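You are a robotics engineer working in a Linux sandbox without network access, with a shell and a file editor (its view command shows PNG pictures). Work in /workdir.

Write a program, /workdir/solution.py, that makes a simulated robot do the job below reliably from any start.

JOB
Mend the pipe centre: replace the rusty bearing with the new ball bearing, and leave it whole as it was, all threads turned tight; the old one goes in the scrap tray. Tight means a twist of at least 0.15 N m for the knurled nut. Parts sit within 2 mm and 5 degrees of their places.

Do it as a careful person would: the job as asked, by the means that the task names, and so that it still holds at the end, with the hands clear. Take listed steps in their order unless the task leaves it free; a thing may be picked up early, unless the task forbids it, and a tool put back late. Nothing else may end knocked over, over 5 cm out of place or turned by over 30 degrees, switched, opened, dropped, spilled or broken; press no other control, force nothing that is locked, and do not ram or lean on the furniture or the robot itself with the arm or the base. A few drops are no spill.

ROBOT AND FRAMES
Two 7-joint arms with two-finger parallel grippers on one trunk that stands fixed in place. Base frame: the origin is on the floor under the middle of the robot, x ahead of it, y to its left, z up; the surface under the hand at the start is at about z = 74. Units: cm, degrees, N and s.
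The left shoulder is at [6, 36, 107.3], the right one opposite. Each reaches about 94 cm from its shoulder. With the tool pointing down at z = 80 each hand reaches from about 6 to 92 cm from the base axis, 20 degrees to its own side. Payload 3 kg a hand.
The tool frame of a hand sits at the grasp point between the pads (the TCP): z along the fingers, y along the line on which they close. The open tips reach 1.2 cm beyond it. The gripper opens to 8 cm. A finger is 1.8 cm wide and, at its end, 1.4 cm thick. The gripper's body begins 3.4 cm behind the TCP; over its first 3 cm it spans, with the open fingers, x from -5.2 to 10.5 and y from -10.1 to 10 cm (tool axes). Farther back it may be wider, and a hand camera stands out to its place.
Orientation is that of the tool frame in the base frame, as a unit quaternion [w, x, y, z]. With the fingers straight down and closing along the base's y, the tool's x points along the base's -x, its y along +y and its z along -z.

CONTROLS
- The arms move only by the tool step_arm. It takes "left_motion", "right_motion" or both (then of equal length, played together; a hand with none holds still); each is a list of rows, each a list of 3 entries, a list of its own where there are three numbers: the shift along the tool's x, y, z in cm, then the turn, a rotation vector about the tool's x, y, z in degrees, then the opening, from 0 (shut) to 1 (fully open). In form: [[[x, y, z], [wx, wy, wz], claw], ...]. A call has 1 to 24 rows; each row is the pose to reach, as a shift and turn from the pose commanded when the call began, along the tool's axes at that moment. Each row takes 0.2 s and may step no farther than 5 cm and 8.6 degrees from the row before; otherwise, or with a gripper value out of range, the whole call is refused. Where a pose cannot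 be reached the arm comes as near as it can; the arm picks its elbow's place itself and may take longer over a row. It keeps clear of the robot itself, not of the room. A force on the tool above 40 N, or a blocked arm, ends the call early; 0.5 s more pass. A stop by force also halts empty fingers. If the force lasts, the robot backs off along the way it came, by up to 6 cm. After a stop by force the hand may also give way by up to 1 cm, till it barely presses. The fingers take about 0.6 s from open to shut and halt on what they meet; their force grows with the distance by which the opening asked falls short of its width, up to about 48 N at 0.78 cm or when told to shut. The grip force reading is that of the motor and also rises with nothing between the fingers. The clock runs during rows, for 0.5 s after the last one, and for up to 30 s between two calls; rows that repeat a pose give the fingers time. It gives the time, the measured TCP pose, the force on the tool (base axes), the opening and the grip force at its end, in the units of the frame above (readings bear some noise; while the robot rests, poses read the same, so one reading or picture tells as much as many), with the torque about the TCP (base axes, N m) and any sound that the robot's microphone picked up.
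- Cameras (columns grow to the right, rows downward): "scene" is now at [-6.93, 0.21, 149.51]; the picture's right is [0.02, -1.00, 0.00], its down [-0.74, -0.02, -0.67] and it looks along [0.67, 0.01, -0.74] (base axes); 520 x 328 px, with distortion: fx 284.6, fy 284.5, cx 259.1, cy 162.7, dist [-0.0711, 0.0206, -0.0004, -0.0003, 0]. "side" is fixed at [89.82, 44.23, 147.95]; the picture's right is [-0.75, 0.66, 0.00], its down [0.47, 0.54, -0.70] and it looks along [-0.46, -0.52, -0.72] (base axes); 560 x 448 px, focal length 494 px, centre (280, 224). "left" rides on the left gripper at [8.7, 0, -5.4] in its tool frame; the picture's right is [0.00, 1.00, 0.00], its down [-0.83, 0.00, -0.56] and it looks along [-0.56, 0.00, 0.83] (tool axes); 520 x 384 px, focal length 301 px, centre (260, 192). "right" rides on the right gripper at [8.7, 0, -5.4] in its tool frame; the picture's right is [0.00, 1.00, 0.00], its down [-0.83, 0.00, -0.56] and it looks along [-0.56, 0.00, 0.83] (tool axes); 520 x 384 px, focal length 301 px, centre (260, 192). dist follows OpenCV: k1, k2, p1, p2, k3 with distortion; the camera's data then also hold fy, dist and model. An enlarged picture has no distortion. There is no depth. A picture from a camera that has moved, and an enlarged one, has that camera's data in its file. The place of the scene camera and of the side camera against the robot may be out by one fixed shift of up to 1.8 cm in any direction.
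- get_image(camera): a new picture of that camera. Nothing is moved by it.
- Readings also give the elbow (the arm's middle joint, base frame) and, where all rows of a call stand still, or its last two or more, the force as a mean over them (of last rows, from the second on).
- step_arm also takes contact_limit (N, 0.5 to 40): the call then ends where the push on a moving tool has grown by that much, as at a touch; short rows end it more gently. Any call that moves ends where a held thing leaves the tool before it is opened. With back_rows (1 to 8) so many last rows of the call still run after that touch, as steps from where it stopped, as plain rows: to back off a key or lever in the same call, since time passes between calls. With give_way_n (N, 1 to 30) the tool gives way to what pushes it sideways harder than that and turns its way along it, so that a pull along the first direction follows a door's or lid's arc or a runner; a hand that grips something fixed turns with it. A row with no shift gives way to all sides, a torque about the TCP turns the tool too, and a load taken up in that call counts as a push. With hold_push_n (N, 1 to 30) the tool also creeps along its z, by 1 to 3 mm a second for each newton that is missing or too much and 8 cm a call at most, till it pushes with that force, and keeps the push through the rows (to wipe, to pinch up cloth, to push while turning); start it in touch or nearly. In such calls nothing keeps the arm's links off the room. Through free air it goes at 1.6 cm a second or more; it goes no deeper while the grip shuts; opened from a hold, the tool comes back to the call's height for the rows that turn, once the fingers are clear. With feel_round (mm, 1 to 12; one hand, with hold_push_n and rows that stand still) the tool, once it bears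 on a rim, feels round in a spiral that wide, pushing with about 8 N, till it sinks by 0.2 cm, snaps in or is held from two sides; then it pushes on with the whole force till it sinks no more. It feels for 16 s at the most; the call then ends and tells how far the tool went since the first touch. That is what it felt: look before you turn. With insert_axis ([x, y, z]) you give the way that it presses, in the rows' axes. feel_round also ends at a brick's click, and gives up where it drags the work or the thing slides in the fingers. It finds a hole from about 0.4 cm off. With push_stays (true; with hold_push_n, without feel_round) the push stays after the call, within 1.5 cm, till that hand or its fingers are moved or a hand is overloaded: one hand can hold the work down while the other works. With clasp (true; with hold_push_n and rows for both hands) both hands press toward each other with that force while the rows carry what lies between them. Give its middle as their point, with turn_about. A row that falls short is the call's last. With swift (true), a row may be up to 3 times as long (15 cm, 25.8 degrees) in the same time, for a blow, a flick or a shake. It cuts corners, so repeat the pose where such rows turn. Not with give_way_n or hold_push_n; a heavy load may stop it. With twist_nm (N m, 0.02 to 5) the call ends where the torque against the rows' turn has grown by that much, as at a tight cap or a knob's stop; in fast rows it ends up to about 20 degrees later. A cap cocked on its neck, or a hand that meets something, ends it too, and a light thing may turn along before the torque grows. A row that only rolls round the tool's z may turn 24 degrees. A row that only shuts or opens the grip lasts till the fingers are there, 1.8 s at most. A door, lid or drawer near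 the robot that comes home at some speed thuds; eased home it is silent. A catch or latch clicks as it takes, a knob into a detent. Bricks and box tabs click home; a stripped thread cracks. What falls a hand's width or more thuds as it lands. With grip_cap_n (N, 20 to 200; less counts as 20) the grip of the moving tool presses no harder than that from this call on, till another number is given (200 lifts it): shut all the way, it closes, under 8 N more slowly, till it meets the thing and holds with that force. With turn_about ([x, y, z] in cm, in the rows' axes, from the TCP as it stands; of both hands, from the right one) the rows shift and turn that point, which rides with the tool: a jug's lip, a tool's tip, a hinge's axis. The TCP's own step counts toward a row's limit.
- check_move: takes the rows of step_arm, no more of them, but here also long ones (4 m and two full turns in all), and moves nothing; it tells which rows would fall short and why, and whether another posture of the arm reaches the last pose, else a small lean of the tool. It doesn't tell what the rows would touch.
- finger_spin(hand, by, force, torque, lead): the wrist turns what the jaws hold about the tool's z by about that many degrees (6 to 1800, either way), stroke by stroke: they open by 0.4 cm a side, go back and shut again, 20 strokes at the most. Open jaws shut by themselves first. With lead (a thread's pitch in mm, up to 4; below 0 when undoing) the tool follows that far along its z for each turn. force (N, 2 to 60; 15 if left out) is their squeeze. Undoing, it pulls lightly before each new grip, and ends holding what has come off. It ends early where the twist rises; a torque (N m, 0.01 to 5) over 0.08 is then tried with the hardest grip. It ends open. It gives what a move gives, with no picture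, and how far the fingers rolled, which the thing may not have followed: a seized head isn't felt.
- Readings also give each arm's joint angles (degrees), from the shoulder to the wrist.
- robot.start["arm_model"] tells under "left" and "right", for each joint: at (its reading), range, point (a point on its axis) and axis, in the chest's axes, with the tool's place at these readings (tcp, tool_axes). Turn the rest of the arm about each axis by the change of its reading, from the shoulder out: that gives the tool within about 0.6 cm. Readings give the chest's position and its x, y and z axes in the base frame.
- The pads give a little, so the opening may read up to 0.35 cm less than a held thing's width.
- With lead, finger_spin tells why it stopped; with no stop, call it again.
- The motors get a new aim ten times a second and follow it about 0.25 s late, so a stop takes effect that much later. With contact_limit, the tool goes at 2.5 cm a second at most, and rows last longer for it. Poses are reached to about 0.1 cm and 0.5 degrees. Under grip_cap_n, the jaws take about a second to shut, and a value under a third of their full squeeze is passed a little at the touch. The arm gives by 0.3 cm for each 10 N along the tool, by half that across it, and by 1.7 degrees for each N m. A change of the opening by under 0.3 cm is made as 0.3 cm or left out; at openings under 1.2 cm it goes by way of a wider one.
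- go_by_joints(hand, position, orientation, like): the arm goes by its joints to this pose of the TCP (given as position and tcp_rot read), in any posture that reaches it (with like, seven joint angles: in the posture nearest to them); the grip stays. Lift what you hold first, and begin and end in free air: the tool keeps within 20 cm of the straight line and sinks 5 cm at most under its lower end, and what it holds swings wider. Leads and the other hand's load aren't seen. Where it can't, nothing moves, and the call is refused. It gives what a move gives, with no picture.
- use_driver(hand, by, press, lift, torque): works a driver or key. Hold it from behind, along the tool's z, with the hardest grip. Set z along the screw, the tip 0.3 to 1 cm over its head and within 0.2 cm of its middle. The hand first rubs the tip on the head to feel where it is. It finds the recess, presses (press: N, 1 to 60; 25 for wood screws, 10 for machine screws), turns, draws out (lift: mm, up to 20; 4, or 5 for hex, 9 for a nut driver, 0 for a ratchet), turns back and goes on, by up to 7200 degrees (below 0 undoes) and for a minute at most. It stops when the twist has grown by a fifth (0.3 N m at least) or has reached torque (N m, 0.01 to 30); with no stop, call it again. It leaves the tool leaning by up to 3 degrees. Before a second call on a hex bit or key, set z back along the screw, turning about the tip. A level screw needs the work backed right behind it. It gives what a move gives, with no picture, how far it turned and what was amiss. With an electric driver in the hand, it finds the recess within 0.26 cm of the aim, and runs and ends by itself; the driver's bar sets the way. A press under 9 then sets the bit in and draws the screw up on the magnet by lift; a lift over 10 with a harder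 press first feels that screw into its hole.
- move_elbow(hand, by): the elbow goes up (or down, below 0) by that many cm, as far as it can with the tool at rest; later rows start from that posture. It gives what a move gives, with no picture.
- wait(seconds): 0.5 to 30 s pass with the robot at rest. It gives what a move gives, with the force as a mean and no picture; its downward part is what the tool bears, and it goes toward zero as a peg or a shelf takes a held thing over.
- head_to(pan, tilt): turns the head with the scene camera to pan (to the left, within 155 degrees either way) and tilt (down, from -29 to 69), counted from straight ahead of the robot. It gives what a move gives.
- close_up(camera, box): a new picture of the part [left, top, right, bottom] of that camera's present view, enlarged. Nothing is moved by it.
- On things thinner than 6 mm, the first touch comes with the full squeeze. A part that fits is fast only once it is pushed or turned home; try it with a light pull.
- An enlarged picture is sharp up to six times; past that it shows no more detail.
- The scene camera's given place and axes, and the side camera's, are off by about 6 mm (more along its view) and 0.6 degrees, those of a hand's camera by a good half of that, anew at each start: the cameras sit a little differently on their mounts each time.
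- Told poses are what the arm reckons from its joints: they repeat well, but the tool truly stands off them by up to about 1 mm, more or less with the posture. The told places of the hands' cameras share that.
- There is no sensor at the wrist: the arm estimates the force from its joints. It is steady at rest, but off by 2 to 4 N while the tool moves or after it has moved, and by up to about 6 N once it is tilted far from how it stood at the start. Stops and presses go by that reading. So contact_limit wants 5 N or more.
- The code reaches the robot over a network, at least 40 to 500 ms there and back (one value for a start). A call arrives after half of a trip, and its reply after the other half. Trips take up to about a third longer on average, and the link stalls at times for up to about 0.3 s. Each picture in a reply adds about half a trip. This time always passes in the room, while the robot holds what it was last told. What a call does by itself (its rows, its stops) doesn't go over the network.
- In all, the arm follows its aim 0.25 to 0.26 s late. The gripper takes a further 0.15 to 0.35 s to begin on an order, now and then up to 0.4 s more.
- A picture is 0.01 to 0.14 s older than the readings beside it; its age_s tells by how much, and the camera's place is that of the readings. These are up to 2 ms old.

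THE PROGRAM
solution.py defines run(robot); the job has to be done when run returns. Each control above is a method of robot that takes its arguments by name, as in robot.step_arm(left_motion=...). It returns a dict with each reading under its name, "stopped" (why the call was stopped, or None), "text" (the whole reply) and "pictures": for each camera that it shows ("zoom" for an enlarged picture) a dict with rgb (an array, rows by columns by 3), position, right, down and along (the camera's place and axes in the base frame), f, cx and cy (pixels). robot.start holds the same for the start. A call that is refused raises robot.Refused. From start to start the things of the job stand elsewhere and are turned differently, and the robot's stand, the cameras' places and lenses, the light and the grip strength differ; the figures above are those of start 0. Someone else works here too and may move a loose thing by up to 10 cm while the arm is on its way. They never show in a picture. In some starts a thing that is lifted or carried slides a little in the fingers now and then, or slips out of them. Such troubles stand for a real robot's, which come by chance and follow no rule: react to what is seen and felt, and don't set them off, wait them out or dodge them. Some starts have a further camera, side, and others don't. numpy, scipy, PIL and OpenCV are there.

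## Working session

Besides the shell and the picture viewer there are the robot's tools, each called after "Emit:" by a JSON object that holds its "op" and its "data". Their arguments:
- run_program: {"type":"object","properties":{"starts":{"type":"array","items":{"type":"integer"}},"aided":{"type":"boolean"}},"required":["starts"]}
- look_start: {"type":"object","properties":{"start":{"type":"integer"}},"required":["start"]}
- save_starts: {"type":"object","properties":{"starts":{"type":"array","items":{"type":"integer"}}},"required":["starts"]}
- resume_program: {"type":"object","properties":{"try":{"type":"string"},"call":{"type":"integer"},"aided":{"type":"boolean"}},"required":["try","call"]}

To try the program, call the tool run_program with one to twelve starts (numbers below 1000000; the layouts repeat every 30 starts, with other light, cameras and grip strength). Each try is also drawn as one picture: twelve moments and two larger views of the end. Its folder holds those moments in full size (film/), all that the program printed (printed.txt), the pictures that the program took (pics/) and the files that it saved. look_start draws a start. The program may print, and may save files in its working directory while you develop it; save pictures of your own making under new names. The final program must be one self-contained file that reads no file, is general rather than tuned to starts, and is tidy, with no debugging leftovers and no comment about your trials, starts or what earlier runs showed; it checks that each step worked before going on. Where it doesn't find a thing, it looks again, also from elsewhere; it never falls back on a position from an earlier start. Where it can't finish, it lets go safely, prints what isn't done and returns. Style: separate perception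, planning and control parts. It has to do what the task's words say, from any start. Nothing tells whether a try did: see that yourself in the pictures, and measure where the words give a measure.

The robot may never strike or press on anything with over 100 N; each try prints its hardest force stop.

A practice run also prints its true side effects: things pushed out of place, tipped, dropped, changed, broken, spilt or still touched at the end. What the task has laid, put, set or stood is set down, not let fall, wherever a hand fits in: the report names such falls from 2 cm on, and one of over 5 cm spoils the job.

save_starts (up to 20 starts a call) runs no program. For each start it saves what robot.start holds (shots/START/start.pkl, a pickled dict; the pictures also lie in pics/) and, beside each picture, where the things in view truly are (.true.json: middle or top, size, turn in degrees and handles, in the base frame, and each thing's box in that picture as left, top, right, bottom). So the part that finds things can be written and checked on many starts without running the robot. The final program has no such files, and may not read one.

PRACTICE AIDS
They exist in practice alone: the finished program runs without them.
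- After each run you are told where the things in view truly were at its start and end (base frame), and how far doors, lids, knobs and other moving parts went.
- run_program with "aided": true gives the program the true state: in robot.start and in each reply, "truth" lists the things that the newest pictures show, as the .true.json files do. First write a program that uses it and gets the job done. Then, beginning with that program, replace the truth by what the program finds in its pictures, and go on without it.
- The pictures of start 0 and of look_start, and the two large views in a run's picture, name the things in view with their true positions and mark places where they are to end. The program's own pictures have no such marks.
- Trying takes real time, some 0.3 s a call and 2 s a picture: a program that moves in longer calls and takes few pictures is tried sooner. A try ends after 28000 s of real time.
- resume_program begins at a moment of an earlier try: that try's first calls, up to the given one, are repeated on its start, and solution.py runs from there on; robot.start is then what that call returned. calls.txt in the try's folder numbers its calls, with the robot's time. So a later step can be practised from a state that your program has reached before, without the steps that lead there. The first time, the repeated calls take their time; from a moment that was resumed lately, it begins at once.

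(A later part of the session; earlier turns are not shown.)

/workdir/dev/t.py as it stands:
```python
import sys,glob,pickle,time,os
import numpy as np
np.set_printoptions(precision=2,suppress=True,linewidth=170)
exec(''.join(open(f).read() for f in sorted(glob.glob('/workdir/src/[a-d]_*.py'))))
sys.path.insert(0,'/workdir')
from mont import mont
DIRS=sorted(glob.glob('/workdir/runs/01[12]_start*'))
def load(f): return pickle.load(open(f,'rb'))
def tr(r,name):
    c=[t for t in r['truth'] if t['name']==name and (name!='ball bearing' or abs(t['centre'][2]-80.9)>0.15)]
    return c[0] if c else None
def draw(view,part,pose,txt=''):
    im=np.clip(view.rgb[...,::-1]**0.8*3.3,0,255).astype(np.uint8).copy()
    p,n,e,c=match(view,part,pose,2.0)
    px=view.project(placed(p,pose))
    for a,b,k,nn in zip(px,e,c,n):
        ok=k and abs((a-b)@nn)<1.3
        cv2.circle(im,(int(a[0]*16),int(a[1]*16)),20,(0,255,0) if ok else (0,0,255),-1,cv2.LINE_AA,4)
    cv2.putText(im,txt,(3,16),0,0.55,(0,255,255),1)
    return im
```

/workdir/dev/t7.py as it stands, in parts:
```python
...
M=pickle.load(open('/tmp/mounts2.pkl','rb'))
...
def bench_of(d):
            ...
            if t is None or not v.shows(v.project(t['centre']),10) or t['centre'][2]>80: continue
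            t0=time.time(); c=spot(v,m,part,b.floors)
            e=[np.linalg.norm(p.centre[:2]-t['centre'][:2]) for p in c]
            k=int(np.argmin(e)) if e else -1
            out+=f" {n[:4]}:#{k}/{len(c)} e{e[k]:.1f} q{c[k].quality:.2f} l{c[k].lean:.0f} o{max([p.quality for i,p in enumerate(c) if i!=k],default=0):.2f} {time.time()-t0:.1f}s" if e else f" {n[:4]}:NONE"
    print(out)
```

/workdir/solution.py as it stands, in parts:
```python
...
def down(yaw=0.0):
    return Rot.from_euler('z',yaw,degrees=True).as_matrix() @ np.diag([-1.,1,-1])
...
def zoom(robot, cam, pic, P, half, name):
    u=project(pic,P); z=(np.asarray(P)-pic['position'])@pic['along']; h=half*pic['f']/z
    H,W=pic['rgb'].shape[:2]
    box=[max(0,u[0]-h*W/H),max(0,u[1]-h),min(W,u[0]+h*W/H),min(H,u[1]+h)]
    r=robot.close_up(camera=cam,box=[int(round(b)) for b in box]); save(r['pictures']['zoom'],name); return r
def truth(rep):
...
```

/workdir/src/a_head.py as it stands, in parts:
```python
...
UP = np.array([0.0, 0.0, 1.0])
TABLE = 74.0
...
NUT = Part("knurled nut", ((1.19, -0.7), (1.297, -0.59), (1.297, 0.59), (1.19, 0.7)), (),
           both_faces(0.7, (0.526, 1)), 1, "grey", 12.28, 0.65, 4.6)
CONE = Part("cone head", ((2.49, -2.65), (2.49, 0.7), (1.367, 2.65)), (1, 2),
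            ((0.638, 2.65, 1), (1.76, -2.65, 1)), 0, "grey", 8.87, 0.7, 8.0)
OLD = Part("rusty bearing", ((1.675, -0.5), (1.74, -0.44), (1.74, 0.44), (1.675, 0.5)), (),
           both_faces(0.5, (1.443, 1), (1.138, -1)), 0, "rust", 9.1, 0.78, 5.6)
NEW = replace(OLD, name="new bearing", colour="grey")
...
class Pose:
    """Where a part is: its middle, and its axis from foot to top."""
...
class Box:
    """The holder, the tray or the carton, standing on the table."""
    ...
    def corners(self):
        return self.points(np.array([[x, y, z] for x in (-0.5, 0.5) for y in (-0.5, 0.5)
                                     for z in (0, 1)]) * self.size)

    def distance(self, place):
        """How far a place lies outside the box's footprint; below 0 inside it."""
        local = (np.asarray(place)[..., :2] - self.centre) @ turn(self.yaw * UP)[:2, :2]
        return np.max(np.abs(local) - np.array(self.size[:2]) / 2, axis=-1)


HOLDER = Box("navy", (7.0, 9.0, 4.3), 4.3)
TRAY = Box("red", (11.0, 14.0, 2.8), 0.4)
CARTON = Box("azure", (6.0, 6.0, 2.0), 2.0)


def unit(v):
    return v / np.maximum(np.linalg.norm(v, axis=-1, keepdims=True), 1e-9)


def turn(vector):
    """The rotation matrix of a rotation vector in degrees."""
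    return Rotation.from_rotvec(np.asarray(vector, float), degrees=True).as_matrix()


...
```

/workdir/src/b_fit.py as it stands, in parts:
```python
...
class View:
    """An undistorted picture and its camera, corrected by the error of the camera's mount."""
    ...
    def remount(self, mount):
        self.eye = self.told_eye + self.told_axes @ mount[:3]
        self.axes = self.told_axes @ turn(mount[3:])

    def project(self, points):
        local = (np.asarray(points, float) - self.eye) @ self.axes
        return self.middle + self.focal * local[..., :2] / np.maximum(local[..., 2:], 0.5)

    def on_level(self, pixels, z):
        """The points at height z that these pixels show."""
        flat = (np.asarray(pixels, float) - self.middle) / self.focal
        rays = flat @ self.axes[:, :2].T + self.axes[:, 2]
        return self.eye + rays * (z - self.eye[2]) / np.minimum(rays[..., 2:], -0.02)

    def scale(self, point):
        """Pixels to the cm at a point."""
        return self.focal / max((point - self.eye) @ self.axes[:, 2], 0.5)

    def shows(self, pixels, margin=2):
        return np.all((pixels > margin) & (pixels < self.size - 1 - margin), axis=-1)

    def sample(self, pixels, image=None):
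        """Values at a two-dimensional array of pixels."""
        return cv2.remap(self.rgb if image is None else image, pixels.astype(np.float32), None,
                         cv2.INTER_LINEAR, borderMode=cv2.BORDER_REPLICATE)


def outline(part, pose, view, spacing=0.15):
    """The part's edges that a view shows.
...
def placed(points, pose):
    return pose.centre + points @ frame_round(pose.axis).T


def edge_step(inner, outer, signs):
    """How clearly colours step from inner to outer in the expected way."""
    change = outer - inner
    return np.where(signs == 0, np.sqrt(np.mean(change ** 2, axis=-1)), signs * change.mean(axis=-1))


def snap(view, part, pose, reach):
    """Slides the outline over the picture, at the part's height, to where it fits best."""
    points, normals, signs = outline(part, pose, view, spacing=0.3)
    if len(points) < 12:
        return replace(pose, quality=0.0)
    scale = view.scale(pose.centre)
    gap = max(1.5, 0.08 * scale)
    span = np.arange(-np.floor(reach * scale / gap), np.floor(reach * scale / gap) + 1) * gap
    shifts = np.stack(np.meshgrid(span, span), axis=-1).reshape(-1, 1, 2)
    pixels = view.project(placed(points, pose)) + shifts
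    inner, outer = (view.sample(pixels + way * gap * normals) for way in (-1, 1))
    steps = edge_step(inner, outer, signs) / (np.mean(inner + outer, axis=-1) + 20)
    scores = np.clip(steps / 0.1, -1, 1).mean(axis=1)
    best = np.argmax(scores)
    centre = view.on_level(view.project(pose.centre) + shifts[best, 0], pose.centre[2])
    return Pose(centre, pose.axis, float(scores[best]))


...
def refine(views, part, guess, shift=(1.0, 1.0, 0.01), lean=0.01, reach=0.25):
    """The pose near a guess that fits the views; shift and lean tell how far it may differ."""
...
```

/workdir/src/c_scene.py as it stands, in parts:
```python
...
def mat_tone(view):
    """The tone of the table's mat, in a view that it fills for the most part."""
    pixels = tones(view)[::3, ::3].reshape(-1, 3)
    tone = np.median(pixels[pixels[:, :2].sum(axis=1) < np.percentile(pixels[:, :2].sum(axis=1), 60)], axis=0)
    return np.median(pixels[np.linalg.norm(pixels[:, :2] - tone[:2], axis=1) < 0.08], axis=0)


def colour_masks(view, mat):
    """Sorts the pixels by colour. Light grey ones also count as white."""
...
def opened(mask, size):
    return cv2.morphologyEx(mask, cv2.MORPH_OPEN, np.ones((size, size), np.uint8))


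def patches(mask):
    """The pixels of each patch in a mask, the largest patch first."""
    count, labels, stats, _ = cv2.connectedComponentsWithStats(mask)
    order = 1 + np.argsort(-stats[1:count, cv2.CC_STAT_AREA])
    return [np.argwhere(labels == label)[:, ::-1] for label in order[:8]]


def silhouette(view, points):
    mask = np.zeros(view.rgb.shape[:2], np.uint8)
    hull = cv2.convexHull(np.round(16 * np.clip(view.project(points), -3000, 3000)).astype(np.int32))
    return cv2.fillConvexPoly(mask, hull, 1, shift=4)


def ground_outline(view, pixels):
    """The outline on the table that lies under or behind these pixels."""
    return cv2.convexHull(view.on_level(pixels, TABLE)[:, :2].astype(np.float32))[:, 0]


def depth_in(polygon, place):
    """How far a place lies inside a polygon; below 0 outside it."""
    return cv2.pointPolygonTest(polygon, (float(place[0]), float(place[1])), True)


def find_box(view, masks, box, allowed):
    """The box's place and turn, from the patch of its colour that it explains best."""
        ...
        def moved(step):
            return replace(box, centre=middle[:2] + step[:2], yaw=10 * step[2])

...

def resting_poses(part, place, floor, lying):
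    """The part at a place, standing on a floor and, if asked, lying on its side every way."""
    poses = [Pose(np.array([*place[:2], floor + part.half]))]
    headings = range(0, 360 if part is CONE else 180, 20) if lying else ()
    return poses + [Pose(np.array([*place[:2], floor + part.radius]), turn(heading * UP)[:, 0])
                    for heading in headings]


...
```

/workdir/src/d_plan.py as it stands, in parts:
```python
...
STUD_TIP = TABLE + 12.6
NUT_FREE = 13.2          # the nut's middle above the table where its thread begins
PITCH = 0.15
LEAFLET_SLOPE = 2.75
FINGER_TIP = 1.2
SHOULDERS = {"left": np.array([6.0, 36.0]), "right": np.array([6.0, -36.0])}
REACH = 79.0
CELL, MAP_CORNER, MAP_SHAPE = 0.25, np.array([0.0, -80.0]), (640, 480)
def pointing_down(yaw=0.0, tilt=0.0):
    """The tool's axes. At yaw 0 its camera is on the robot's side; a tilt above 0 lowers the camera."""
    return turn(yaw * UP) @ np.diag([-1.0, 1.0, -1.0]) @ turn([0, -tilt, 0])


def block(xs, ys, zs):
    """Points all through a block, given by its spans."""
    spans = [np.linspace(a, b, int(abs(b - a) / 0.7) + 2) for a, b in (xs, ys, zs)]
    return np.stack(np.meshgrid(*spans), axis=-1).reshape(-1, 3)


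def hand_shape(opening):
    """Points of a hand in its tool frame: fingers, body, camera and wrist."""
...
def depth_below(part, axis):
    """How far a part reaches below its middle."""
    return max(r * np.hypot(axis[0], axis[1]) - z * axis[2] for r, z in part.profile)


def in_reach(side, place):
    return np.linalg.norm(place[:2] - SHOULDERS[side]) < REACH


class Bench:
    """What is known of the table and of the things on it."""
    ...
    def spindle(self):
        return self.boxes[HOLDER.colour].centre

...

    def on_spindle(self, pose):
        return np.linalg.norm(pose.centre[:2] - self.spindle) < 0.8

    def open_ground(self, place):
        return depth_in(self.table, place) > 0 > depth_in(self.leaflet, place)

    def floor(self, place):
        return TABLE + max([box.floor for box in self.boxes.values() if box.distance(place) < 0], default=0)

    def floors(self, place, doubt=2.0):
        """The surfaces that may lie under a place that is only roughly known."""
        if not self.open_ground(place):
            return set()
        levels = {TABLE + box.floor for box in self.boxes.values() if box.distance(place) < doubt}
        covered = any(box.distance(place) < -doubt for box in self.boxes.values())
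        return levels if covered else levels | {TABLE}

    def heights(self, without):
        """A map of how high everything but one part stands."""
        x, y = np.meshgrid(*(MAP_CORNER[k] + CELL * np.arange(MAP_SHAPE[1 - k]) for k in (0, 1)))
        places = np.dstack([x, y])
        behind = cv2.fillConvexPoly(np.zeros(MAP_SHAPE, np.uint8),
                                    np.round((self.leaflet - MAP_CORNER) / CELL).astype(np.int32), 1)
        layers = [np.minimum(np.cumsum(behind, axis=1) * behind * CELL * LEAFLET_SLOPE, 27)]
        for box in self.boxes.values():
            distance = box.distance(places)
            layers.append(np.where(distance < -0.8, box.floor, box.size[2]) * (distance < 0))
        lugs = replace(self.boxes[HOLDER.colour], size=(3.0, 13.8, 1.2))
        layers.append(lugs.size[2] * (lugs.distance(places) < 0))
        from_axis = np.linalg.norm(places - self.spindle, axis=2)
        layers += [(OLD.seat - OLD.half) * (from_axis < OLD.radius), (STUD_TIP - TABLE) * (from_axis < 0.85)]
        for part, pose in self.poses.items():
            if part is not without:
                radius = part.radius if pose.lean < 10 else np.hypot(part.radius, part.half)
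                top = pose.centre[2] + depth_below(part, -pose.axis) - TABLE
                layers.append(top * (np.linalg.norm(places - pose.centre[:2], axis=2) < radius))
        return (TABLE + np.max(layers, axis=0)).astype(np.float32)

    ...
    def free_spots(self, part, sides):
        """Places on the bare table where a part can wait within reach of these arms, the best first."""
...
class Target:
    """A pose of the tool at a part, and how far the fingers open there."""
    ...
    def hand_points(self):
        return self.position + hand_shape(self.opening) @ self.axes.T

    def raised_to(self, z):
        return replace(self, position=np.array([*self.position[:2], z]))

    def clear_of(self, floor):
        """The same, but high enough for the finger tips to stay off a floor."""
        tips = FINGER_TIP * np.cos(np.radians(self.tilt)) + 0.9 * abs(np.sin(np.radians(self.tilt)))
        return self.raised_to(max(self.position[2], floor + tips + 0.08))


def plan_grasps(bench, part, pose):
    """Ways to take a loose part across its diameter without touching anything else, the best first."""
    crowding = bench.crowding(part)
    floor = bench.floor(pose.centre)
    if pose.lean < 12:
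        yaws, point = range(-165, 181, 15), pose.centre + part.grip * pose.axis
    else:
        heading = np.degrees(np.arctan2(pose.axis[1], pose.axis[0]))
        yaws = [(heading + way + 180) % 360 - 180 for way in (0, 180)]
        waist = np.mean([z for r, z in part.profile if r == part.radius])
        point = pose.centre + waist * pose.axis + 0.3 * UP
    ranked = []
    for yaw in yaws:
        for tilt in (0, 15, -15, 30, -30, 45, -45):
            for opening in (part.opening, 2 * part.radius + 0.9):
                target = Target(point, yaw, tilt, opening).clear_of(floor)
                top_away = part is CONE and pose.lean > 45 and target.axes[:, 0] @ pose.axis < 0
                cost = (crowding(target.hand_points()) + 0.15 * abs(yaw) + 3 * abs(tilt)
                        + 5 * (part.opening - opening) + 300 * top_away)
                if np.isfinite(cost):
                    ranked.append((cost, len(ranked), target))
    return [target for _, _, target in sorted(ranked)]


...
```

```bash
cd /workdir; python3 - <<'E'
s=open('src/b_fit.py').read()
a=s.index("    inner, outer = (view.sample(pixels + way"); b=s.index("    best = np.argmax(scores)")
s=s[:a]+'''    inner, outer, before, after = (view.sample(pixels + way * gap * direction) for way in (-1, 1)
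                                   for direction in (normals, normals[:, ::-1] * [1, -1]))
    inner, outer, before, after = inner, before, outer, after
    steps = edge_step(inner, outer, signs) - edge_step(before, after, 0)
    scores = np.clip(steps / (np.mean(inner + outer, axis=-1) + 20) / 0.12, -1, 1).mean(axis=1)
'''+s[b:]
s=s.replace('''(view.sample(pixels + way * gap * direction) for way in (-1, 1)
                                   for direction in (normals, normals[:, ::-1] * [1, -1]))
    inner, outer, before, after = inner, before, outer, after
''','''(view.sample(pixels + way * gap * direction)
                                   for direction in (normals, normals[:, ::-1] * [1, -1]) for way in (-1, 1))
''')
open('src/b_fit.py','w').write(s)
s=open('src/c_scene.py').read()
a=s.index("def resting_poses")
s=s[:a]+'''def standing(part, place, floor):
    return Pose(np.array([*place[:2], floor + part.half]))


def lying(part, place, floor):
    """The part on its side at a place, pointing every way."""
    return [Pose(np.array([*place[:2], floor + part.radius]), turn(heading * UP)[:, 0])
            for heading in range(0, 360 if part is CONE else 180, 15)]


def colour_share(view, mask, part, pose):
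    """How much of the part's picture lies in a colour's mask."""
    points = outline(part, pose, view)[0]
    inside = silhouette(view, placed(points, pose)) > 0 if len(points) > 2 else []
    return float(mask[inside].mean()) if np.any(inside) else 0.0


def recognise(view, mask, part, guesses, reach, count=3):
    """The part's pose in a close view, freely fitted from the best of some guesses, or None."""
    snapped = sorted((snap(view, part, guess, reach) for guess in guesses), key=lambda p: -p.quality)
    fits = [refine([view], part, pose, (0.5, 0.5, 0.3), 8.0, 0.3) for pose in snapped[:count]]
    fits = [pose for pose in fits if pose.quality > 0.45 and colour_share(view, mask, part, pose) > 0.2]
    return max(fits, key=lambda pose: pose.quality, default=None)


def spot(view, mask, part, floors):
    """Places in a wide view where the part may be, as standing poses, the likeliest first.

    floors(place) gives the heights of the surfaces on which a part could rest there.
    """
    seeds = np.argwhere(mask)[:, ::-1]
    found = []
    for level in FLOORS:
        cells, counts = np.unique(np.round(view.on_level(seeds, level + part.half)[:, :2] / 2),
                                  axis=0, return_counts=True)
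        for place, count in zip(2 * cells, counts):
            pose = standing(part, place, level)
            if count > 0.4 * view.scale(pose.centre) ** 2 and level in floors(place):
                pose = snap(view, part, pose, 1.3)
                share = colour_share(view, mask, part, pose)
                if share > 0.15:
                    found.append(replace(pose, quality=pose.quality + min(share, 0.4)))
    best = []
    for pose in sorted(found, key=lambda pose: -pose.quality):
        if all(np.linalg.norm(pose.centre[:2] - other.centre[:2]) > part.radius + 2 for other in best):
            best.append(pose)
    return best


'''
open('src/c_scene.py','w').write(s)
s=open('src/a_head.py').read()
s=s.replace('''CARTON = Box("azure", (6.0, 6.0, 2.0), 2.0)
''','''CARTON = Box("azure", (6.0, 6.0, 2.0), 2.0)
FLOORS = (TABLE, TABLE + TRAY.floor, TABLE + CARTON.floor, TABLE + HOLDER.floor)
''')
open('src/a_head.py','w').write(s)
s=open('dev/t7.py').read()
s=s.replace("c=spot(v,m,part,b.floors)","c=spot(v,m[part.colour],part,b.floors)").replace(" l{c[k].lean:.0f}","")
open('dev/t7.py','w').write(s)
E
cat > dev/t8.py <<'E'
__name__='x'; exec(open('/workdir/dev/t7.py').read())
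P={'knur':('knurled nut',NUT),'cone':('cone head',CONE),'ball':('ball bearing',NEW),'rust':('rusty bearing',OLD)}
res={}
for d in DIRS[1:]:
    b,mats,sm=bench_of(d)
    for f in sorted(glob.glob(d+'/*.pkl')):
        n=os.path.basename(f)[3:-4].split('_')
        if n[0] not in('far','near','on','put'): continue
        r=load(f); name,part=P[n[1]]; t=tr(r,name); c=np.array(t['centre']); c[2]=t['foot_top_z'][0]+part.half
        v=View(r['zoom'],M[d,r['side']]); m=colour_masks(v,mats[r['side']])
        if not v.shows(v.project(c),50): continue
        t0=time.time()
        p=recognise(v,m[part.colour],part,[Pose(c+[.4,-.3,0])],1.0,1); key=(n[0],n[1],c[2]>80)
        if p is None: print('miss',f[-30:]); continue
        dt=time.time()-t0
        wrong=recognise(v,m[part.colour],part,lying(part,c,c[2]-part.half)[::2],1.5,1) if n[0]=='far' else None
        oth=max([q.quality for o in(NUT,CONE,NEW,OLD) if o is not part and n[0]=='far' for q in [recognise(v,m[o.colour],o,[standing(o,c,c[2]-part.half)]+lying(o,c,c[2]-part.half)[::3],2,1)] if q],default=0)
        res.setdefault(key,[]).append([np.linalg.norm((p.centre-c)[:2]),abs(p.centre[2]-c[2]),p.lean,p.quality,colour_share(v,m[part.colour],part,p),wrong.quality if wrong else 0,oth,dt])
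for k,a in sorted(res.items()): a=np.array(a); print(k,len(a),'mean',a.mean(0),'max',a.max(0)[[0,1,2,5,6]],'min',a.min(0)[3:5])
E
(time python3 dev/t8.py) > /tmp/t8.txt 2>&1 & time python3 dev/t7.py | cut -c1-260; wait; cat /tmp/t8.txt
```

```text
start13 | _cone knur:#0/5 e0.2 q1.38 o0.56 0.1s cone:#0/1 e0.1 q0.98 o0.00 0.2s rust:#0/1 e0.1 q0.85 o0.00 0.1s
_start2 | _cone knur:#0/4 e0.1 q1.38 o0.53 0.1s cone:#0/1 e0.2 q0.87 o0.00 0.3s rust:#0/2 e0.1 q0.93 o0.12 0.1s
start10 | scene knur:#0/18 e0.2 q1.40 o0.59 0.4s cone:#0/15 e0.2 q0.92 o0.69 0.7s ball:#0/18 e0.3 q0.92 o0.85 0.5s rust:#0/4 e0.2 q0.69 o0.13 0.2s | _cone knur:#0/4 e0.0 q1.40 o0.56 0.1s cone:#0/1 e0.2 q0.90 o0.00 0.2s rust:#0/3 e0.1 q0.94 o0.14 0.1s
start11 | scene knur:#0/10 e0.4 q1.40 o0.63 0.3s cone:#0/18 e0.5 q0.92 o0.66 0.5s ball:#0/12 e0.3 q0.95 o0.93 0.3s rust:#0/1 e1.2 q0.75 o0.00 0.1s | _cone knur:#0/6 e0.1 q1.39 o0.52 0.1s cone:#0/1 e0.2 q0.91 o0.00 0.2s rust:#0/2 e0.3 q0.92 o0.14 0.1s
start12 | scene knur:#0/11 e0.1 q1.40 o0.67 0.3s cone:#0/15 e0.2 q0.91 o0.58 0.5s ball:#1/9 e0.1 q0.84 o0.92 0.4s rust:#0/1 e1.1 q0.72 o0.00 0.1s | _cone knur:#0/3 e0.0 q1.40 o0.56 0.1s cone:#0/1 e0.2 q0.89 o0.00 0.2s rust:#0/1 e0.6 q1.33 o0.00 0.1s
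start14 | scene knur:#0/11 e0.3 q1.40 o0.55 0.2s cone:#0/15 e0.3 q0.93 o0.72 0.5s ball:#0/12 e0.5 q1.14 o1.10 0.4s rust:#0/2 e0.7 q0.77 o0.15 0.1s | _cone knur:#0/4 e0.1 q1.40 o0.54 0.1s cone:#0/1 e0.2 q0.93 o0.00 0.2s rust:#0/3 e0.2 q0.89 o0.14 0.1s
_start3 | scene knur:#0/13 e0.4 q1.40 o0.65 0.3s cone:#0/18 e0.3 q0.93 o0.64 0.5s ball:#0/17 e1.5 q1.05 o0.90 0.4s rust:#0/1 e1.0 q0.69 o0.00 0.1s | _cone knur:#0/4 e0.1 q1.36 o0.53 0.1s cone:#0/1 e0.1 q0.90 o0.00 0.3s rust:#0/3 e0.2 q0.90 o0.14 0.1s
start31 | scene knur:#0/12 e0.2 q1.40 o0.58 0.3s cone:#0/15 e0.2 q0.97 o0.66 0.5s ball:#0/11 e1.5 q1.04 o0.83 0.4s rust:#0/2 e1.2 q0.70 o0.17 0.1s | _cone knur:#0/5 e0.1 q1.39 o0.57 0.1s cone:#0/1 e0.3 q0.95 o0.00 0.2s rust:#0/1 e0.1 q0.94 o0.00 0.1s
_start4 | scene knur:#0/15 e0.2 q1.40 o0.62 0.3s cone:#0/17 e0.5 q0.94 o0.66 0.5s ball:#1/14 e0.1 q0.78 o0.86 0.4s rust:#0/1 e1.3 q0.70 o0.00 0.1s | _cone knur:#0/5 e0.3 q1.40 o0.60 0.1s cone:#0/1 e0.1 q0.97 o0.00 0.3s rust:#0/2 e0.2 q0.87 o0.18 0.1s
_start5 | scene knur:#0/9 e0.0 q1.40 o0.65 0.3s cone:#0/16 e0.1 q0.91 o0.63 0.5s ball:#1/14 e0.3 q0.97 o1.28 0.4s rust:#0/1 e0.9 q0.73 o0.00 0.1s | _cone knur:#0/4 e0.1 q1.40 o0.55 0.1s cone:#0/1 e0.2 q0.91 o0.00 0.2s rust:#0/3 e0.1 q0.94 o0.13 0.1s
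_start6 | scene knur:#0/15 e0.1 q1.40 o0.60 0.3s cone:#0/17 e0.2 q0.92 o0.64 0.5s ball:#0/18 e0.1 q1.03 o0.88 0.4s | _cone knur:#0/6 e0.3 q1.40 o0.52 0.1s cone:#0/1 e0.1 q0.91 o0.00 0.2s rust:#0/1 e0.2 q1.00 o0.00 0.1s
_start7 | scene knur:#0/16 e0.2 q1.40 o0.67 0.3s cone:#0/17 e0.1 q0.97 o0.60 0.5s ball:#0/11 e1.5 q0.95 o0.89 0.4s rust:#0/2 e0.8 q0.70 o0.10 0.1s | _cone knur:#0/6 e0.2 q1.40 o0.55 0.1s cone:#0/1 e0.2 q0.91 o0.00 0.2s rust:#0/2 e0.1 q0.91 o0.13 0.1s
_start8 | scene knur:#0/9 e0.2 q1.39 o0.63 0.3s cone:#0/16 e0.2 q0.89 o0.60 0.6s ball:#0/11 e0.3 q1.10 o0.91 0.4s rust:#0/2 e0.3 q0.66 o0.21 0.2s | _cone knur:#0/4 e0.1 q1.39 o0.56 0.1s cone:#0/2 e0.2 q0.96 o0.48 0.3s rust:#0/2 e0.3 q0.88 o0.13 0.1s
_start9 | scene knur:#0/16 e0.2 q1.40 o0.53 0.3s cone:#0/17 e0.2 q0.96 o0.72 0.6s ball:#0/15 e0.3 q1.11 o0.97 0.4s rust:#0/1 e0.1 q0.71 o0.00 0.2s | _cone knur:#0/4 e0.1 q1.40 o0.53 0.1s cone:#0/2 e0.1 q0.95 o0.56 0.3s rust:#0/2 e0.1 q0.89 o0.19 0.1s
('far', 'ball', np.False_) 15 mean [0.07 0.04 0.26 0.87 0.69 0.   0.37 0.05] max [0.13 0.1  0.53 0.   0.58] min [0.8  0.67]
('far', 'cone', np.False_) 14 mean [0.08 0.1  0.81 0.72 0.33 0.   0.   0.07] max [0.18 0.23 3.21 0.   0.  ] min [0.6  0.29]
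('far', 'cone', np.True_) 14 mean [0.07 0.02 0.49 0.74 0.67 0.   0.   0.06] max [0.17 0.04 0.75 0.   0.  ] min [0.67 0.64]
('far', 'knur', np.False_) 16 mean [0.08 0.03 0.23 0.95 0.7  0.   0.   0.04] max [0.23 0.05 0.45 0.   0.  ] min [0.92 0.69]
('far', 'rust', np.True_) 14 mean [0.13 0.01 0.31 0.88 0.69 0.   0.88 0.04] max [0.24 0.03 0.48 0.   0.89] min [0.86 0.68]
('near', 'ball', np.False_) 15 mean [0.07 0.01 0.12 0.96 0.63 0.   0.   0.04] max [0.13 0.03 0.23 0.   0.  ] min [0.9  0.62]
('near', 'cone', np.False_) 13 mean [0.08 0.02 0.76 0.65 0.53 0.   0.   0.06] max [0.15 0.04 1.02 0.   0.  ] min [0.57 0.5 ]
('near', 'cone', np.True_) 14 mean [0.07 0.02 0.8  0.72 0.67 0.   0.   0.07] max [0.19 0.04 0.87 0.   0.  ] min [0.69 0.64]
('near', 'knur', np.False_) 14 mean [0.07 0.02 0.21 0.9  0.64 0.   0.   0.04] max [0.2  0.06 0.37 0.   0.  ] min [0.85 0.62]
('near', 'rust', np.True_) 14 mean [0.13 0.01 0.19 0.87 0.7  0.   0.   0.05] max [0.24 0.04 0.37 0.   0.  ] min [0.85 0.69]
('on', 'ball', np.True_) 14 mean [0.08 0.01 0.25 0.82 0.82 0.   0.   0.05] max [0.19 0.02 0.42 0.   0.  ] min [0.8  0.79]
('on', 'cone', np.True_) 14 mean [0.07 0.01 0.85 0.73 0.7  0.   0.   0.06] max [0.19 0.03 1.06 0.   0.  ] min [0.68 0.66]
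('put', 'cone', np.False_) 14 mean [0.08 0.02 0.72 0.67 0.52 0.   0.   0.06] max [0.14 0.03 0.95 0.   0.  ] min [0.55 0.48]
('put', 'knur', np.False_) 14 mean [0.07 0.03 0.26 0.91 0.64 0.   0.   0.04] max [0.2  0.06 0.39 0.   0.  ] min [0.89 0.63]
('put', 'rust', np.False_) 14 mean [0.13 0.02 0.23 1.   0.88 0.   0.   0.04] max [0.24 0.03 0.41 0.   0.  ] min [1.   0.87]

real	1m37.198s
user	1m35.423s
sys	0m8.227s
real	0m25.834s
user	0m24.860s
sys	0m0.344s
```

```bash
cd /workdir; python3 - <<'E'
s=open('src/d_plan.py').read()
s=s.replace('''NUT_FREE = 13.2          # the nut's middle above the table where its thread begins
''','''NUT_FREE = TABLE + 13.2  # the nut's middle where its thread begins
SKY = TABLE + 14.7       # hands and their loads travel above this height
''')
s=s.replace('''    def on_spindle(self, pose):
        return np.linalg.norm(pose.centre[:2] - self.spindle) < 0.8
''','''    def on_spindle(self, pose):
        return np.linalg.norm(pose.centre[:2] - self.spindle) < 0.8

    def along_spindle(self, part):
        """The poses that a part may have between its seat and the spindle's tip."""
        return [Pose(np.array([*self.spindle, z]))
                for z in np.arange(TABLE + part.seat, STUD_TIP + part.half + 0.2, 0.2)]
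''')
s=s.replace('''    def heights(self, without):''','''    def in_tray(self, pose):
        tray = self.boxes.get(TRAY.colour)
        return tray is not None and tray.distance(pose.centre) < -1.5 and pose.centre[2] < TABLE + 2.0

    def heights(self, without):''')
a=s.index("def plan_grasps")
s=s[:a]+'''def by_cost(ranked):
    return [target for cost, target in sorted(ranked, key=lambda pair: pair[0]) if np.isfinite(cost)]


def plan_looks(bench, part, pose):
    """Poses above a part from which the hand's camera has a free sight of it, the best first."""
    crowding = bench.crowding(part)
    ranked = []
    for yaw in range(-135, 181, 45):
        target = Target(pose.centre, yaw, 0, part.opening).raised_to(SKY + FINGER_TIP)
        sight = np.linspace(pose.centre, target.position + target.axes @ CAMERA_PLACE, 40)
        hidden = not bench.on_spindle(pose) and crowding(sight) > 50
        ranked.append((crowding(target.hand_points()) / 2 + 100 * hidden + 0.3 * abs(yaw), target))
    return by_cost(ranked)


def plan_grasps(bench, part, pose):
    """Ways to take a part across its diameter without touching anything else, the best first."""
    if bench.on_spindle(pose) and pose.lean < 12:
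        return [Target(pose.centre + part.grip * UP, 0, 0, part.opening)]
    crowding = bench.crowding(part)
    floor = pose.centre[2] - depth_below(part, pose.axis)
    heading = np.degrees(np.arctan2(pose.axis[1], pose.axis[0]))
    yaws = [(heading + way + 180) % 360 - 180 for way in (0, 180)]
    if pose.lean < 20:
        yaws, point = [*yaws, *range(-165, 181, 15)], pose.centre + part.grip * UP
    else:
        waist = np.mean([z for r, z in part.profile if r == part.radius])
        point = pose.centre + waist * pose.axis + 0.3 * UP
    ranked = []
    for yaw in yaws:
        for tilt in (0, 15, -15, 30, -30, 45, -45):
            for opening in (part.opening, 2 * part.radius + 0.9):
                target = Target(point, yaw, tilt, opening).clear_of(floor)
                skew = abs(target.axes[:, 1] @ pose.axis) if pose.lean > 4 else 0
                top_away = part is CONE and pose.lean > 45 and target.axes[:, 0] @ pose.axis < 0
                ranked.append((crowding(target.hand_points()) + 0.15 * abs(yaw) + 3 * abs(tilt) + 300 * skew
                               + 5 * (part.opening - opening) + 300 * top_away, target))
    return by_cost(ranked)


def resting_target(part, held, place, floor, yaw, tilt):
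    """The tool's pose at which a held part touches a floor; held is its pose in the tool frame."""
    axes = pointing_down(yaw, tilt)
    centre = np.array([*place[:2], floor + depth_below(part, axes @ held.axis)])
    return Target(centre - axes @ held.centre, yaw, tilt, part.opening).clear_of(floor)


def plan_set_downs(bench, part, held, place):
    """Ways to set a held part down at a place, as nearly upright as can be, the best first."""
    crowding = bench.crowding(part)
    floor = bench.floor(place)
    ranked = []
    for tilt in range(-60, 46, 5):
        for yaw in range(-150, 181, 30):
            target = resting_target(part, held, place, floor, yaw, tilt)
            points = target.hand_points()
            lean = righted(part, Pose(place, target.axes @ held.axis)).lean
            if points[(points - target.position) @ target.axes[:, 2] < -3, 2].min() > floor + 0.6:
                ranked.append((crowding(points) + 3 * lean + abs(tilt) + 0.1 * abs(yaw), target))
    return by_cost(ranked)


def plan_mounting(bench, part, held):
    """The tool's axes and position at which a held part stands upright in its place on the spindle."""
    axes = pointing_down()
    axis = axes @ held.axis
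    if Pose(held.centre, axis).lean > 2.0:
        axes = turn(np.degrees(np.cross(axis, UP))) @ axes
    centre = np.array([*bench.spindle, NUT_FREE]) if part is NUT else bench.seat(part).centre
    return centre - axes @ held.centre, axes


'''
s=s.replace('''FINGER_TIP = 1.2
''','''FINGER_TIP = 1.2
CAMERA_PLACE = np.array([8.7, 0.0, -5.4])
''')
open('src/d_plan.py','w').write(s)

s=open('src/c_scene.py').read()
a=s.index("def recognise"); b=s.index("def spot")
s=s[:a]+'''def righted(part, pose):
    """The same pose with its axis upward, for the parts that are alike from both ends."""
    return replace(pose, axis=-pose.axis) if part is not CONE and pose.axis[2] < 0 else pose


def recognise(view, mask, part, rounds, reach):
    """The part's pose in a close view, or None.

    rounds holds lists of guesses, the likeliest list first; a good fit ends the search.
    """
    fits = []
    for guesses in rounds:
        snapped = sorted((snap(view, part, guess, reach) for guess in guesses), key=lambda p: -p.quality)
        for guess in snapped[:4]:
            pose = refine([view], part, guess, (0.5, 0.5, 0.3), 8.0, 0.3)
            if pose.quality > 0.45 and colour_share(view, mask, part, pose) > 0.2:
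                fits.append(righted(part, pose))
        if any(pose.quality > (0.55 if part is CONE else 0.7) for pose in fits):
            break
    return max(fits, key=lambda pose: pose.quality, default=None)


def loose_guesses(view, part, pose, floors):
    """Rounds of guesses for a loose part near a pose: as it is, standing, lying and leaning."""
    pixel = view.project(pose.centre)
    places = [(view.on_level(pixel, floor + part.half), floor) for floor in floors]
    return [[pose], [standing(part, *place) for place in places],
            [guess for place in places for guess in lying(part, *place)],
            [Pose(standing(part, *place).centre + 0.6 * UP, turn(heading * UP) @ turn([0, lean, 0]) @ UP)
             for place in places for lean in (22, 50) for heading in range(0, 360, 45)]]


def settled(view, part, pose, floors):
    """A more exact pose for a part that evidently stands flat on one of these floors."""
    floor = min(floors, key=lambda level: abs(level + part.half - pose.centre[2]))
    if pose.lean > 5 or abs(floor + part.half - pose.centre[2]) > 0.6:
        return pose
    return refine([view], part, Pose(view.on_level(view.project(pose.centre), floor + part.half)), reach=0.1)


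'''+s[b:]
open('src/c_scene.py','w').write(s)
E
cat > src/e_control.py <<'E'
# ---------------------------------------------------------------------------
# Control: cameras and arms
# ---------------------------------------------------------------------------

WRIST_MIDDLE = -45.0     # the middle of the last joint's range
PARKED = {"left": np.array([42.0, 42.0, 105.0]), "right": np.array([42.0, -42.0, 105.0])}
LOOKOUT = TABLE + 30.0   # a hand at this height passes over the leaflet


class Trouble(Exception):
    """A step went wrong in a way that another attempt may put right."""


class Failure(Exception):
    """The job cannot be finished."""


class Camera:
    """A camera that is fixed, or rides on an arm."""

    def __init__(self, robot, name, picture, arm=None):
        self.robot, self.name, self.arm = robot, name, arm
        self.mount, self.mat = np.zeros(6), None
        self.model = View(picture)
        position, axes = self.carrier()
        self.offset, self.heading = (self.model.eye - position) @ axes, axes.T @ self.model.axes

    def carrier(self):
        return (self.arm.position, self.arm.axes) if self.arm else (np.zeros(3), np.eye(3))

    def enlarge(self, corner, size):
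        box = [int(round(v)) for v in (*corner, *(corner + size))]
        return self.robot.close_up(camera=self.name, box=box)["pictures"]["zoom"]

    def close(self, point, half):
        """An enlarged view that reaches half cm above and below a point."""
        position, axes = self.carrier()
        model = self.model
        model.eye, model.axes = position + axes @ self.offset, axes @ self.heading
        size = model.size * np.clip(2 * half * model.scale(point) / model.size[1], 1 / 6, 1)
        corner = np.clip(model.project(point) - size / 2, 0, model.size - size)
        return View(self.enlarge(corner, size), self.mount)

    def wide(self):
        """All that a hand's camera sees, but for the rows that show the fingers."""
        picture = self.enlarge(np.zeros(2), self.model.size)
        return View({**picture, "rgb": picture["rgb"][:int(0.71 * self.model.size[1])]}, self.mount)

    def colours(self, view):
        """The view's colour masks. The camera's first view tells it the colour of the mat."""
        if self.mat is None:
            self.mat = mat_tone(view)
        return colour_masks(view, self.mat)


class Arm:
    """One arm with its gripper and camera."""

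    def __init__(self, robot, side):
        self.robot, self.side = robot, side
        self.read(robot.start)
        self.opening = min(self.width, 8.0)
        self.load = None     # the part in the fingers
        self.held = None     # its pose in the tool frame
        self.camera = Camera(robot, side, robot.start["pictures"][side], self)

    def read(self, reply):
        w, *xyz = reply[f"{self.side}_tcp_rot"]
        self.axes = Rotation.from_quat([*xyz, w]).as_matrix()
        self.position = np.array(reply[f"{self.side}_position"], float)
        self.width = reply[f"{self.side}_gripper_width"]
        self.torque = reply[f"{self.side}_wrist_torque"][2]
        self.wrist = reply[f"{self.side}_joint angles"][6]
        return reply

    def order(self, control, **arguments):
        try:
            return self.read(getattr(self.robot, control)(**arguments))
        except self.robot.Refused as refusal:
            raise Trouble(f"the {self.side} arm refused a move: {refusal}") from None

    def step(self, rows, **options):
        """Plays rows of shift and turn. Tells whether a touch ended them."""
        motion = [[[float(v) for v in shift], [float(v) for v in rotation], self.opening / 8]
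                  for shift, rotation in rows]
        stopped = self.order("step_arm", **{f"{self.side}_motion": motion}, **options)["stopped"] or ""
        if self.load and stopped:
            self.order("wait", seconds=1.0)
        if self.load and not self.grips(self.load):
            part, self.load = self.load, None
            raise Trouble(f"the {part.name} slipped out of the fingers")
        return bool(stopped) and "left the tool" not in stopped

    def grips(self, part):
        return abs(self.width - 2 * part.radius + 0.1) < 0.35

    def set_opening(self, opening):
        if opening != self.opening:
            self.opening, self.load = opening, None
            self.step([(np.zeros(3), np.zeros(3))], grip_cap_n=200)

    def swing_to(self, position, axes):
        """The turn about the vertical to a pose, the way round that suits the wrist, and its angle there."""
        inward = 1 if self.side == "right" else -1
        there, here = (np.degrees(np.arctan2(*(p[:2] - SHOULDERS[self.side])[::-1]))
                       for p in (position, self.position))
        short = np.degrees(np.arctan2(axes[1, 1], axes[0, 1]) - np.arctan2(self.axes[1, 1], self.axes[0, 1]))
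        ways = [(swing, self.wrist + inward * (there - here - swing))
                for swing in (short - 360, short, short + 360)]
        return min(ways, key=lambda way: abs(way[1] - WRIST_MIDDLE) + 0.05 * abs(way[0]))

    def rows_to(self, position, axes, pace, turn_pace=8.0):
        swing = self.swing_to(position, axes)[0]
        rest = Rotation.from_matrix(self.axes.T @ turn(-swing * UP) @ axes).as_rotvec(degrees=True)
        shift = (position - self.position) @ self.axes
        count = int(max(np.linalg.norm(shift) / pace, (abs(swing) + np.linalg.norm(rest)) / turn_pace)) + 1
        turns = [self.axes.T @ turn(swing * k / count * UP) @ self.axes @ turn(rest * k / count)
                 for k in range(1, count + 1)]
        return [(shift * k / count, Rotation.from_matrix(rotation).as_rotvec(degrees=True))
                for k, rotation in enumerate(turns, 1)]

    def glide(self, position, axes=None, pace=3.0, touch=None):
        """Moves straight to a pose, by pace cm a row. Tells whether a touch of that many N ended it."""
        axes = self.axes if axes is None else axes
        for _ in range(8):
            rows = self.rows_to(position, axes, pace)
            if self.step(rows[:22], **({"contact_limit": touch} if touch else {})):
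                if touch:
                    return True
                raise Trouble(f"the {self.side} arm met something on its way")
            if len(rows) <= 22 and np.linalg.norm(position - self.position) < 0.6:
                return False
        raise Trouble(f"the {self.side} arm does not get where it should")

    def reaches(self, target):
        """Whether the arm gets to a target from where it is, and over it."""
        if abs(self.swing_to(target.position, target.axes)[1] - WRIST_MIDDLE) > 150:
            return False
        above = target.raised_to(max(target.position[2], self.travel_height(target.axes))).position
        rows = self.rows_to(above, target.axes, 30.0, 60.0)
        rows.append(((target.position - self.position) @ self.axes, rows[-1][1]))
        motion = [[shift.tolist(), rotation.tolist(), self.opening / 8] for shift, rotation in rows]
        return "fall short" not in self.robot.check_move(**{f"{self.side}_motion": motion})["text"]

    def first_reachable(self, targets):
        for target in targets[:25]:
            if self.reaches(target):
                return target
        raise Trouble(f"the {self.side} hand finds no free way there")

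    def load_pose(self):
        return Pose(self.position + self.axes @ self.held.centre, self.axes @ self.held.axis)

    def travel_height(self, axes):
        """How high the tool has to be for the hand and its load to pass over the spindle."""
        lowest = (hand_shape(8.0) @ axes.T)[:, 2].min()
        if self.load:
            lowest = min(lowest, (axes @ self.held.centre)[2] - depth_below(self.load, axes @ self.held.axis))
        return SKY - lowest

    def rise(self, z):
        if self.position[2] < z - 0.3:
            self.glide(np.array([*self.position[:2], z]), pace=1.0)

    def travel(self, position, axes):
        """Goes to a pose that is above a place: up if need be, across, and down as far as asked."""
        near = np.linalg.norm(position[:2] - self.position[:2]) < 1.5 and np.trace(axes.T @ self.axes) > 2.98
        if near:
            self.glide(np.array([*position[:2], max(position[2], self.position[2])]), axes)
        else:
            height = max(self.travel_height(self.axes), self.travel_height(axes))
            self.rise(height)
            self.glide(np.array([*position[:2], max(position[2], height)]), axes)
        if self.position[2] > position[2] + 0.3 and self.glide(position, pace=0.5, touch=12):
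            raise Trouble(f"the {self.side} hand came down on something")

    def over(self, place, axes):
        """Goes to the height of travel over a place."""
        self.travel(np.array([*place[:2], self.travel_height(axes)]), axes)

    def park(self):
        if np.linalg.norm(self.position - PARKED[self.side]) > 2:
            self.rise(SKY + 6)
            self.travel(PARKED[self.side], pointing_down())

    def spin(self, degrees, force):
        """Turns the nut in the fingers along its thread, till that many degrees or a stop."""
        way = np.sign(degrees)
        for _ in range(6):
            reply = self.order("finger_spin", hand=self.side, by=float(way * min(abs(degrees), 1800)),
                               force=force, lead=float(way * 10 * PITCH))
            degrees -= reply["fingers rolled"]
            if reply["stopped"] or way * degrees < 30:
                break
        self.opening = self.width

    def twist(self):
        """Turns what the fingers hold clockwise till it resists, lets go, and gives the twist in N m."""
        self.set_opening(0.0)
        at_rest = self.torque
        for _ in range(12):
            self.step([(np.zeros(3), 1.5 * UP), (np.zeros(3), 3.0 * UP)])
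            if self.torque - at_rest > 0.4:
                break
        loaded = self.torque
        self.set_opening(NUT.opening)
        return loaded - self.torque

    def feel_round(self):
        """Feels for the way down with a part that bears on a rim."""
        self.step([(np.zeros(3), np.zeros(3))] * 2, hold_push_n=10, feel_round=3)


E
cat > src/f_job.py <<'E'
# ---------------------------------------------------------------------------
# Control: looking about
# ---------------------------------------------------------------------------

class Workplace:
    """The arms and cameras, and what they have found out about the bench."""

    def __init__(self, robot):
        self.robot = robot
        self.arms = {side: Arm(robot, side) for side in SHOULDERS}
        self.scene = self.bench = self.fitter = None

    def use(self, side):
        """An arm, once the other one is out of its way."""
        for other in self.arms.values():
            if other.side != side:
                other.park()
        return self.arms.get(side)

    def arm_for(self, place, sides=()):
        """An arm that reaches a place: one of these if possible, else the nearer one."""
        return self.use(min(SHOULDERS, key=lambda side: (
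            not (side in sides and in_reach(side, place)), np.linalg.norm(place[:2] - SHOULDERS[side]))))

    def overview(self):
        """The head's view of the bench, with both arms out of the way."""
        self.use(None)
        view = self.scene.close(np.array([58.0, 0.0, TABLE]), 33)
        return view, self.scene.colours(view)

    def map_bench(self, view, masks):
        """The table, the leaflet and the holder as the head sees them, or None."""
        table = ground_outline(view, patches(opened(masks["mat"], 3))[0])
        outlines = [ground_outline(view, pixels) for pixels in patches(opened(masks["white"], 3))]
        leaflet = next((o for o in outlines if o[:, 0].min() > 50 and abs(o[:, 1].mean()) < 40), None)
        if leaflet is None:
            return None
        bench = Bench(table, leaflet, None)
        holder = find_box(view, masks, HOLDER, lambda p: bench.open_ground(p) and depth_in(table, p) > 8)
        return holder and Bench(table, leaflet, holder)

    def note_boxes(self, view, masks):
        """Notes where the tray and the carton stand, if the view shows them."""
        for box in (TRAY, CARTON):
            found = find_box(view, masks, box, self.bench.open_ground)
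            if found and np.mean(view.shows(view.project(found.corners()))) > 0.7:
                self.bench.boxes[box.colour] = found

    def survey(self):
        """Finds the things of the job, and calibrates the cameras on the pipe centre's nut."""
        for pan, tilt in ((0, 48), (-12, 42), (12, 54)):
            self.robot.head_to(pan=pan, tilt=tilt)
            self.scene = Camera(self.robot, "scene", self.robot.get_image(camera="scene")["pictures"]["scene"])
            view, masks = self.overview()
            self.bench = self.map_bench(view, masks)
            if self.bench:
                break
        else:
            raise Failure("the pipe centre is not to be seen")
        rough = self.bench.spindle
        self.fitter = "right" if in_reach("right", rough) else "left"
        for side in sorted(SHOULDERS, key=lambda side: side == self.fitter):
            if side == self.fitter or in_reach(side, self.bench.spindle):
                self.calibrate(self.use(side))
        holder = self.bench.boxes[HOLDER.colour]
        self.scene.mount[:3] = np.array([*(holder.centre - rough), 0]) @ view.told_axes
        view.remount(self.scene.mount)
        self.bench.table += holder.centre - rough
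        self.bench.leaflet += holder.centre - rough
        self.note_boxes(view, masks)
        self.bench.poses = {part: self.bench.seat(part) for part in (NUT, CONE, OLD)}
        if CARTON.colour in self.bench.boxes:
            self.bench.poses[NEW] = standing(NEW, self.bench.boxes[CARTON.colour].centre, TABLE + CARTON.floor)

    def calibrate(self, arm):
        """Looks at the nut from several heights and sides, for the camera's error and the spindle's axis."""
        bench = self.bench
        arm.set_opening(8.0)
        for offset in ((0, 0), (-4, 4), (-4, -4)):
            arm.travel(np.array([*(bench.spindle + offset), LOOKOUT]), pointing_down())
            view = arm.camera.wide()
            holder = find_box(view, arm.camera.colours(view), HOLDER,
                              lambda place: np.linalg.norm(place[:2] - bench.spindle) < 8)
            if holder is None:
                continue
            bench.boxes[HOLDER.colour] = holder
            nut = bench.seat(NUT)
            views = [arm.camera.close(nut.centre, 4.0)]
            around = [(SKY + FINGER_TIP, yaw) for yaw in (0, 90, 180, -90)]
            for z, yaw in [(SKY + 7, 0)] + around:
                arm.glide(np.array([*bench.spindle, z]), pointing_down(yaw * (1 if arm.side == "right" else -1)))
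                views.append(arm.camera.close(nut.centre, 2.8))
            mount, nut = calibrate(views, NUT, nut)
            if nut.quality > 0.4:
                arm.camera.mount = mount
                bench.boxes[HOLDER.colour] = replace(holder, centre=nut.centre[:2])
                return
        raise Failure(f"the {arm.side} hand's camera does not find the nut on the pipe centre")

    def glance(self, arm):
        """A wide view from where a hand is."""
        view = arm.camera.wide()
        masks = arm.camera.colours(view)
        self.note_boxes(view, masks)
        return view, masks

    def look_at(self, arm, part, guess, reach):
        """The part's pose as a hand sees it within reach of a guess, or None. It is noted either way."""
        bench = self.bench
        view = arm.camera.close(guess.centre, part.radius + part.half + reach + 0.6)
        mask = arm.camera.colours(view)[part.colour]
        floors = bench.floors(guess.centre, reach + 1) or {TABLE}
        if bench.on_spindle(guess):
            askew = [replace(pose, axis=turn(heading * UP) @ turn([0, 15, 0]) @ UP)
                     for pose in bench.along_spindle(part)[::2] for heading in range(0, 360, 90)]
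            pose = recognise(view, mask, part, [[guess], bench.along_spindle(part), askew], 0.3)
        else:
            pose = recognise(view, mask, part, loose_guesses(view, part, guess, floors), reach)
            pose = pose and settled(view, part, pose, floors)
        if pose and (pose.centre[2] > TABLE + part.seat - 0.5 if bench.on_spindle(pose)
                     else bench.open_ground(pose.centre)):
            bench.poses[part] = pose
            return pose
        bench.poses.pop(part, None)
        return None

    def inspect(self, arm, part, guess):
        """Takes a hand over a guess, and looks at the part from there."""
        target = arm.first_reachable(plan_looks(self.bench, part, guess))
        arm.travel(target.position, target.axes)
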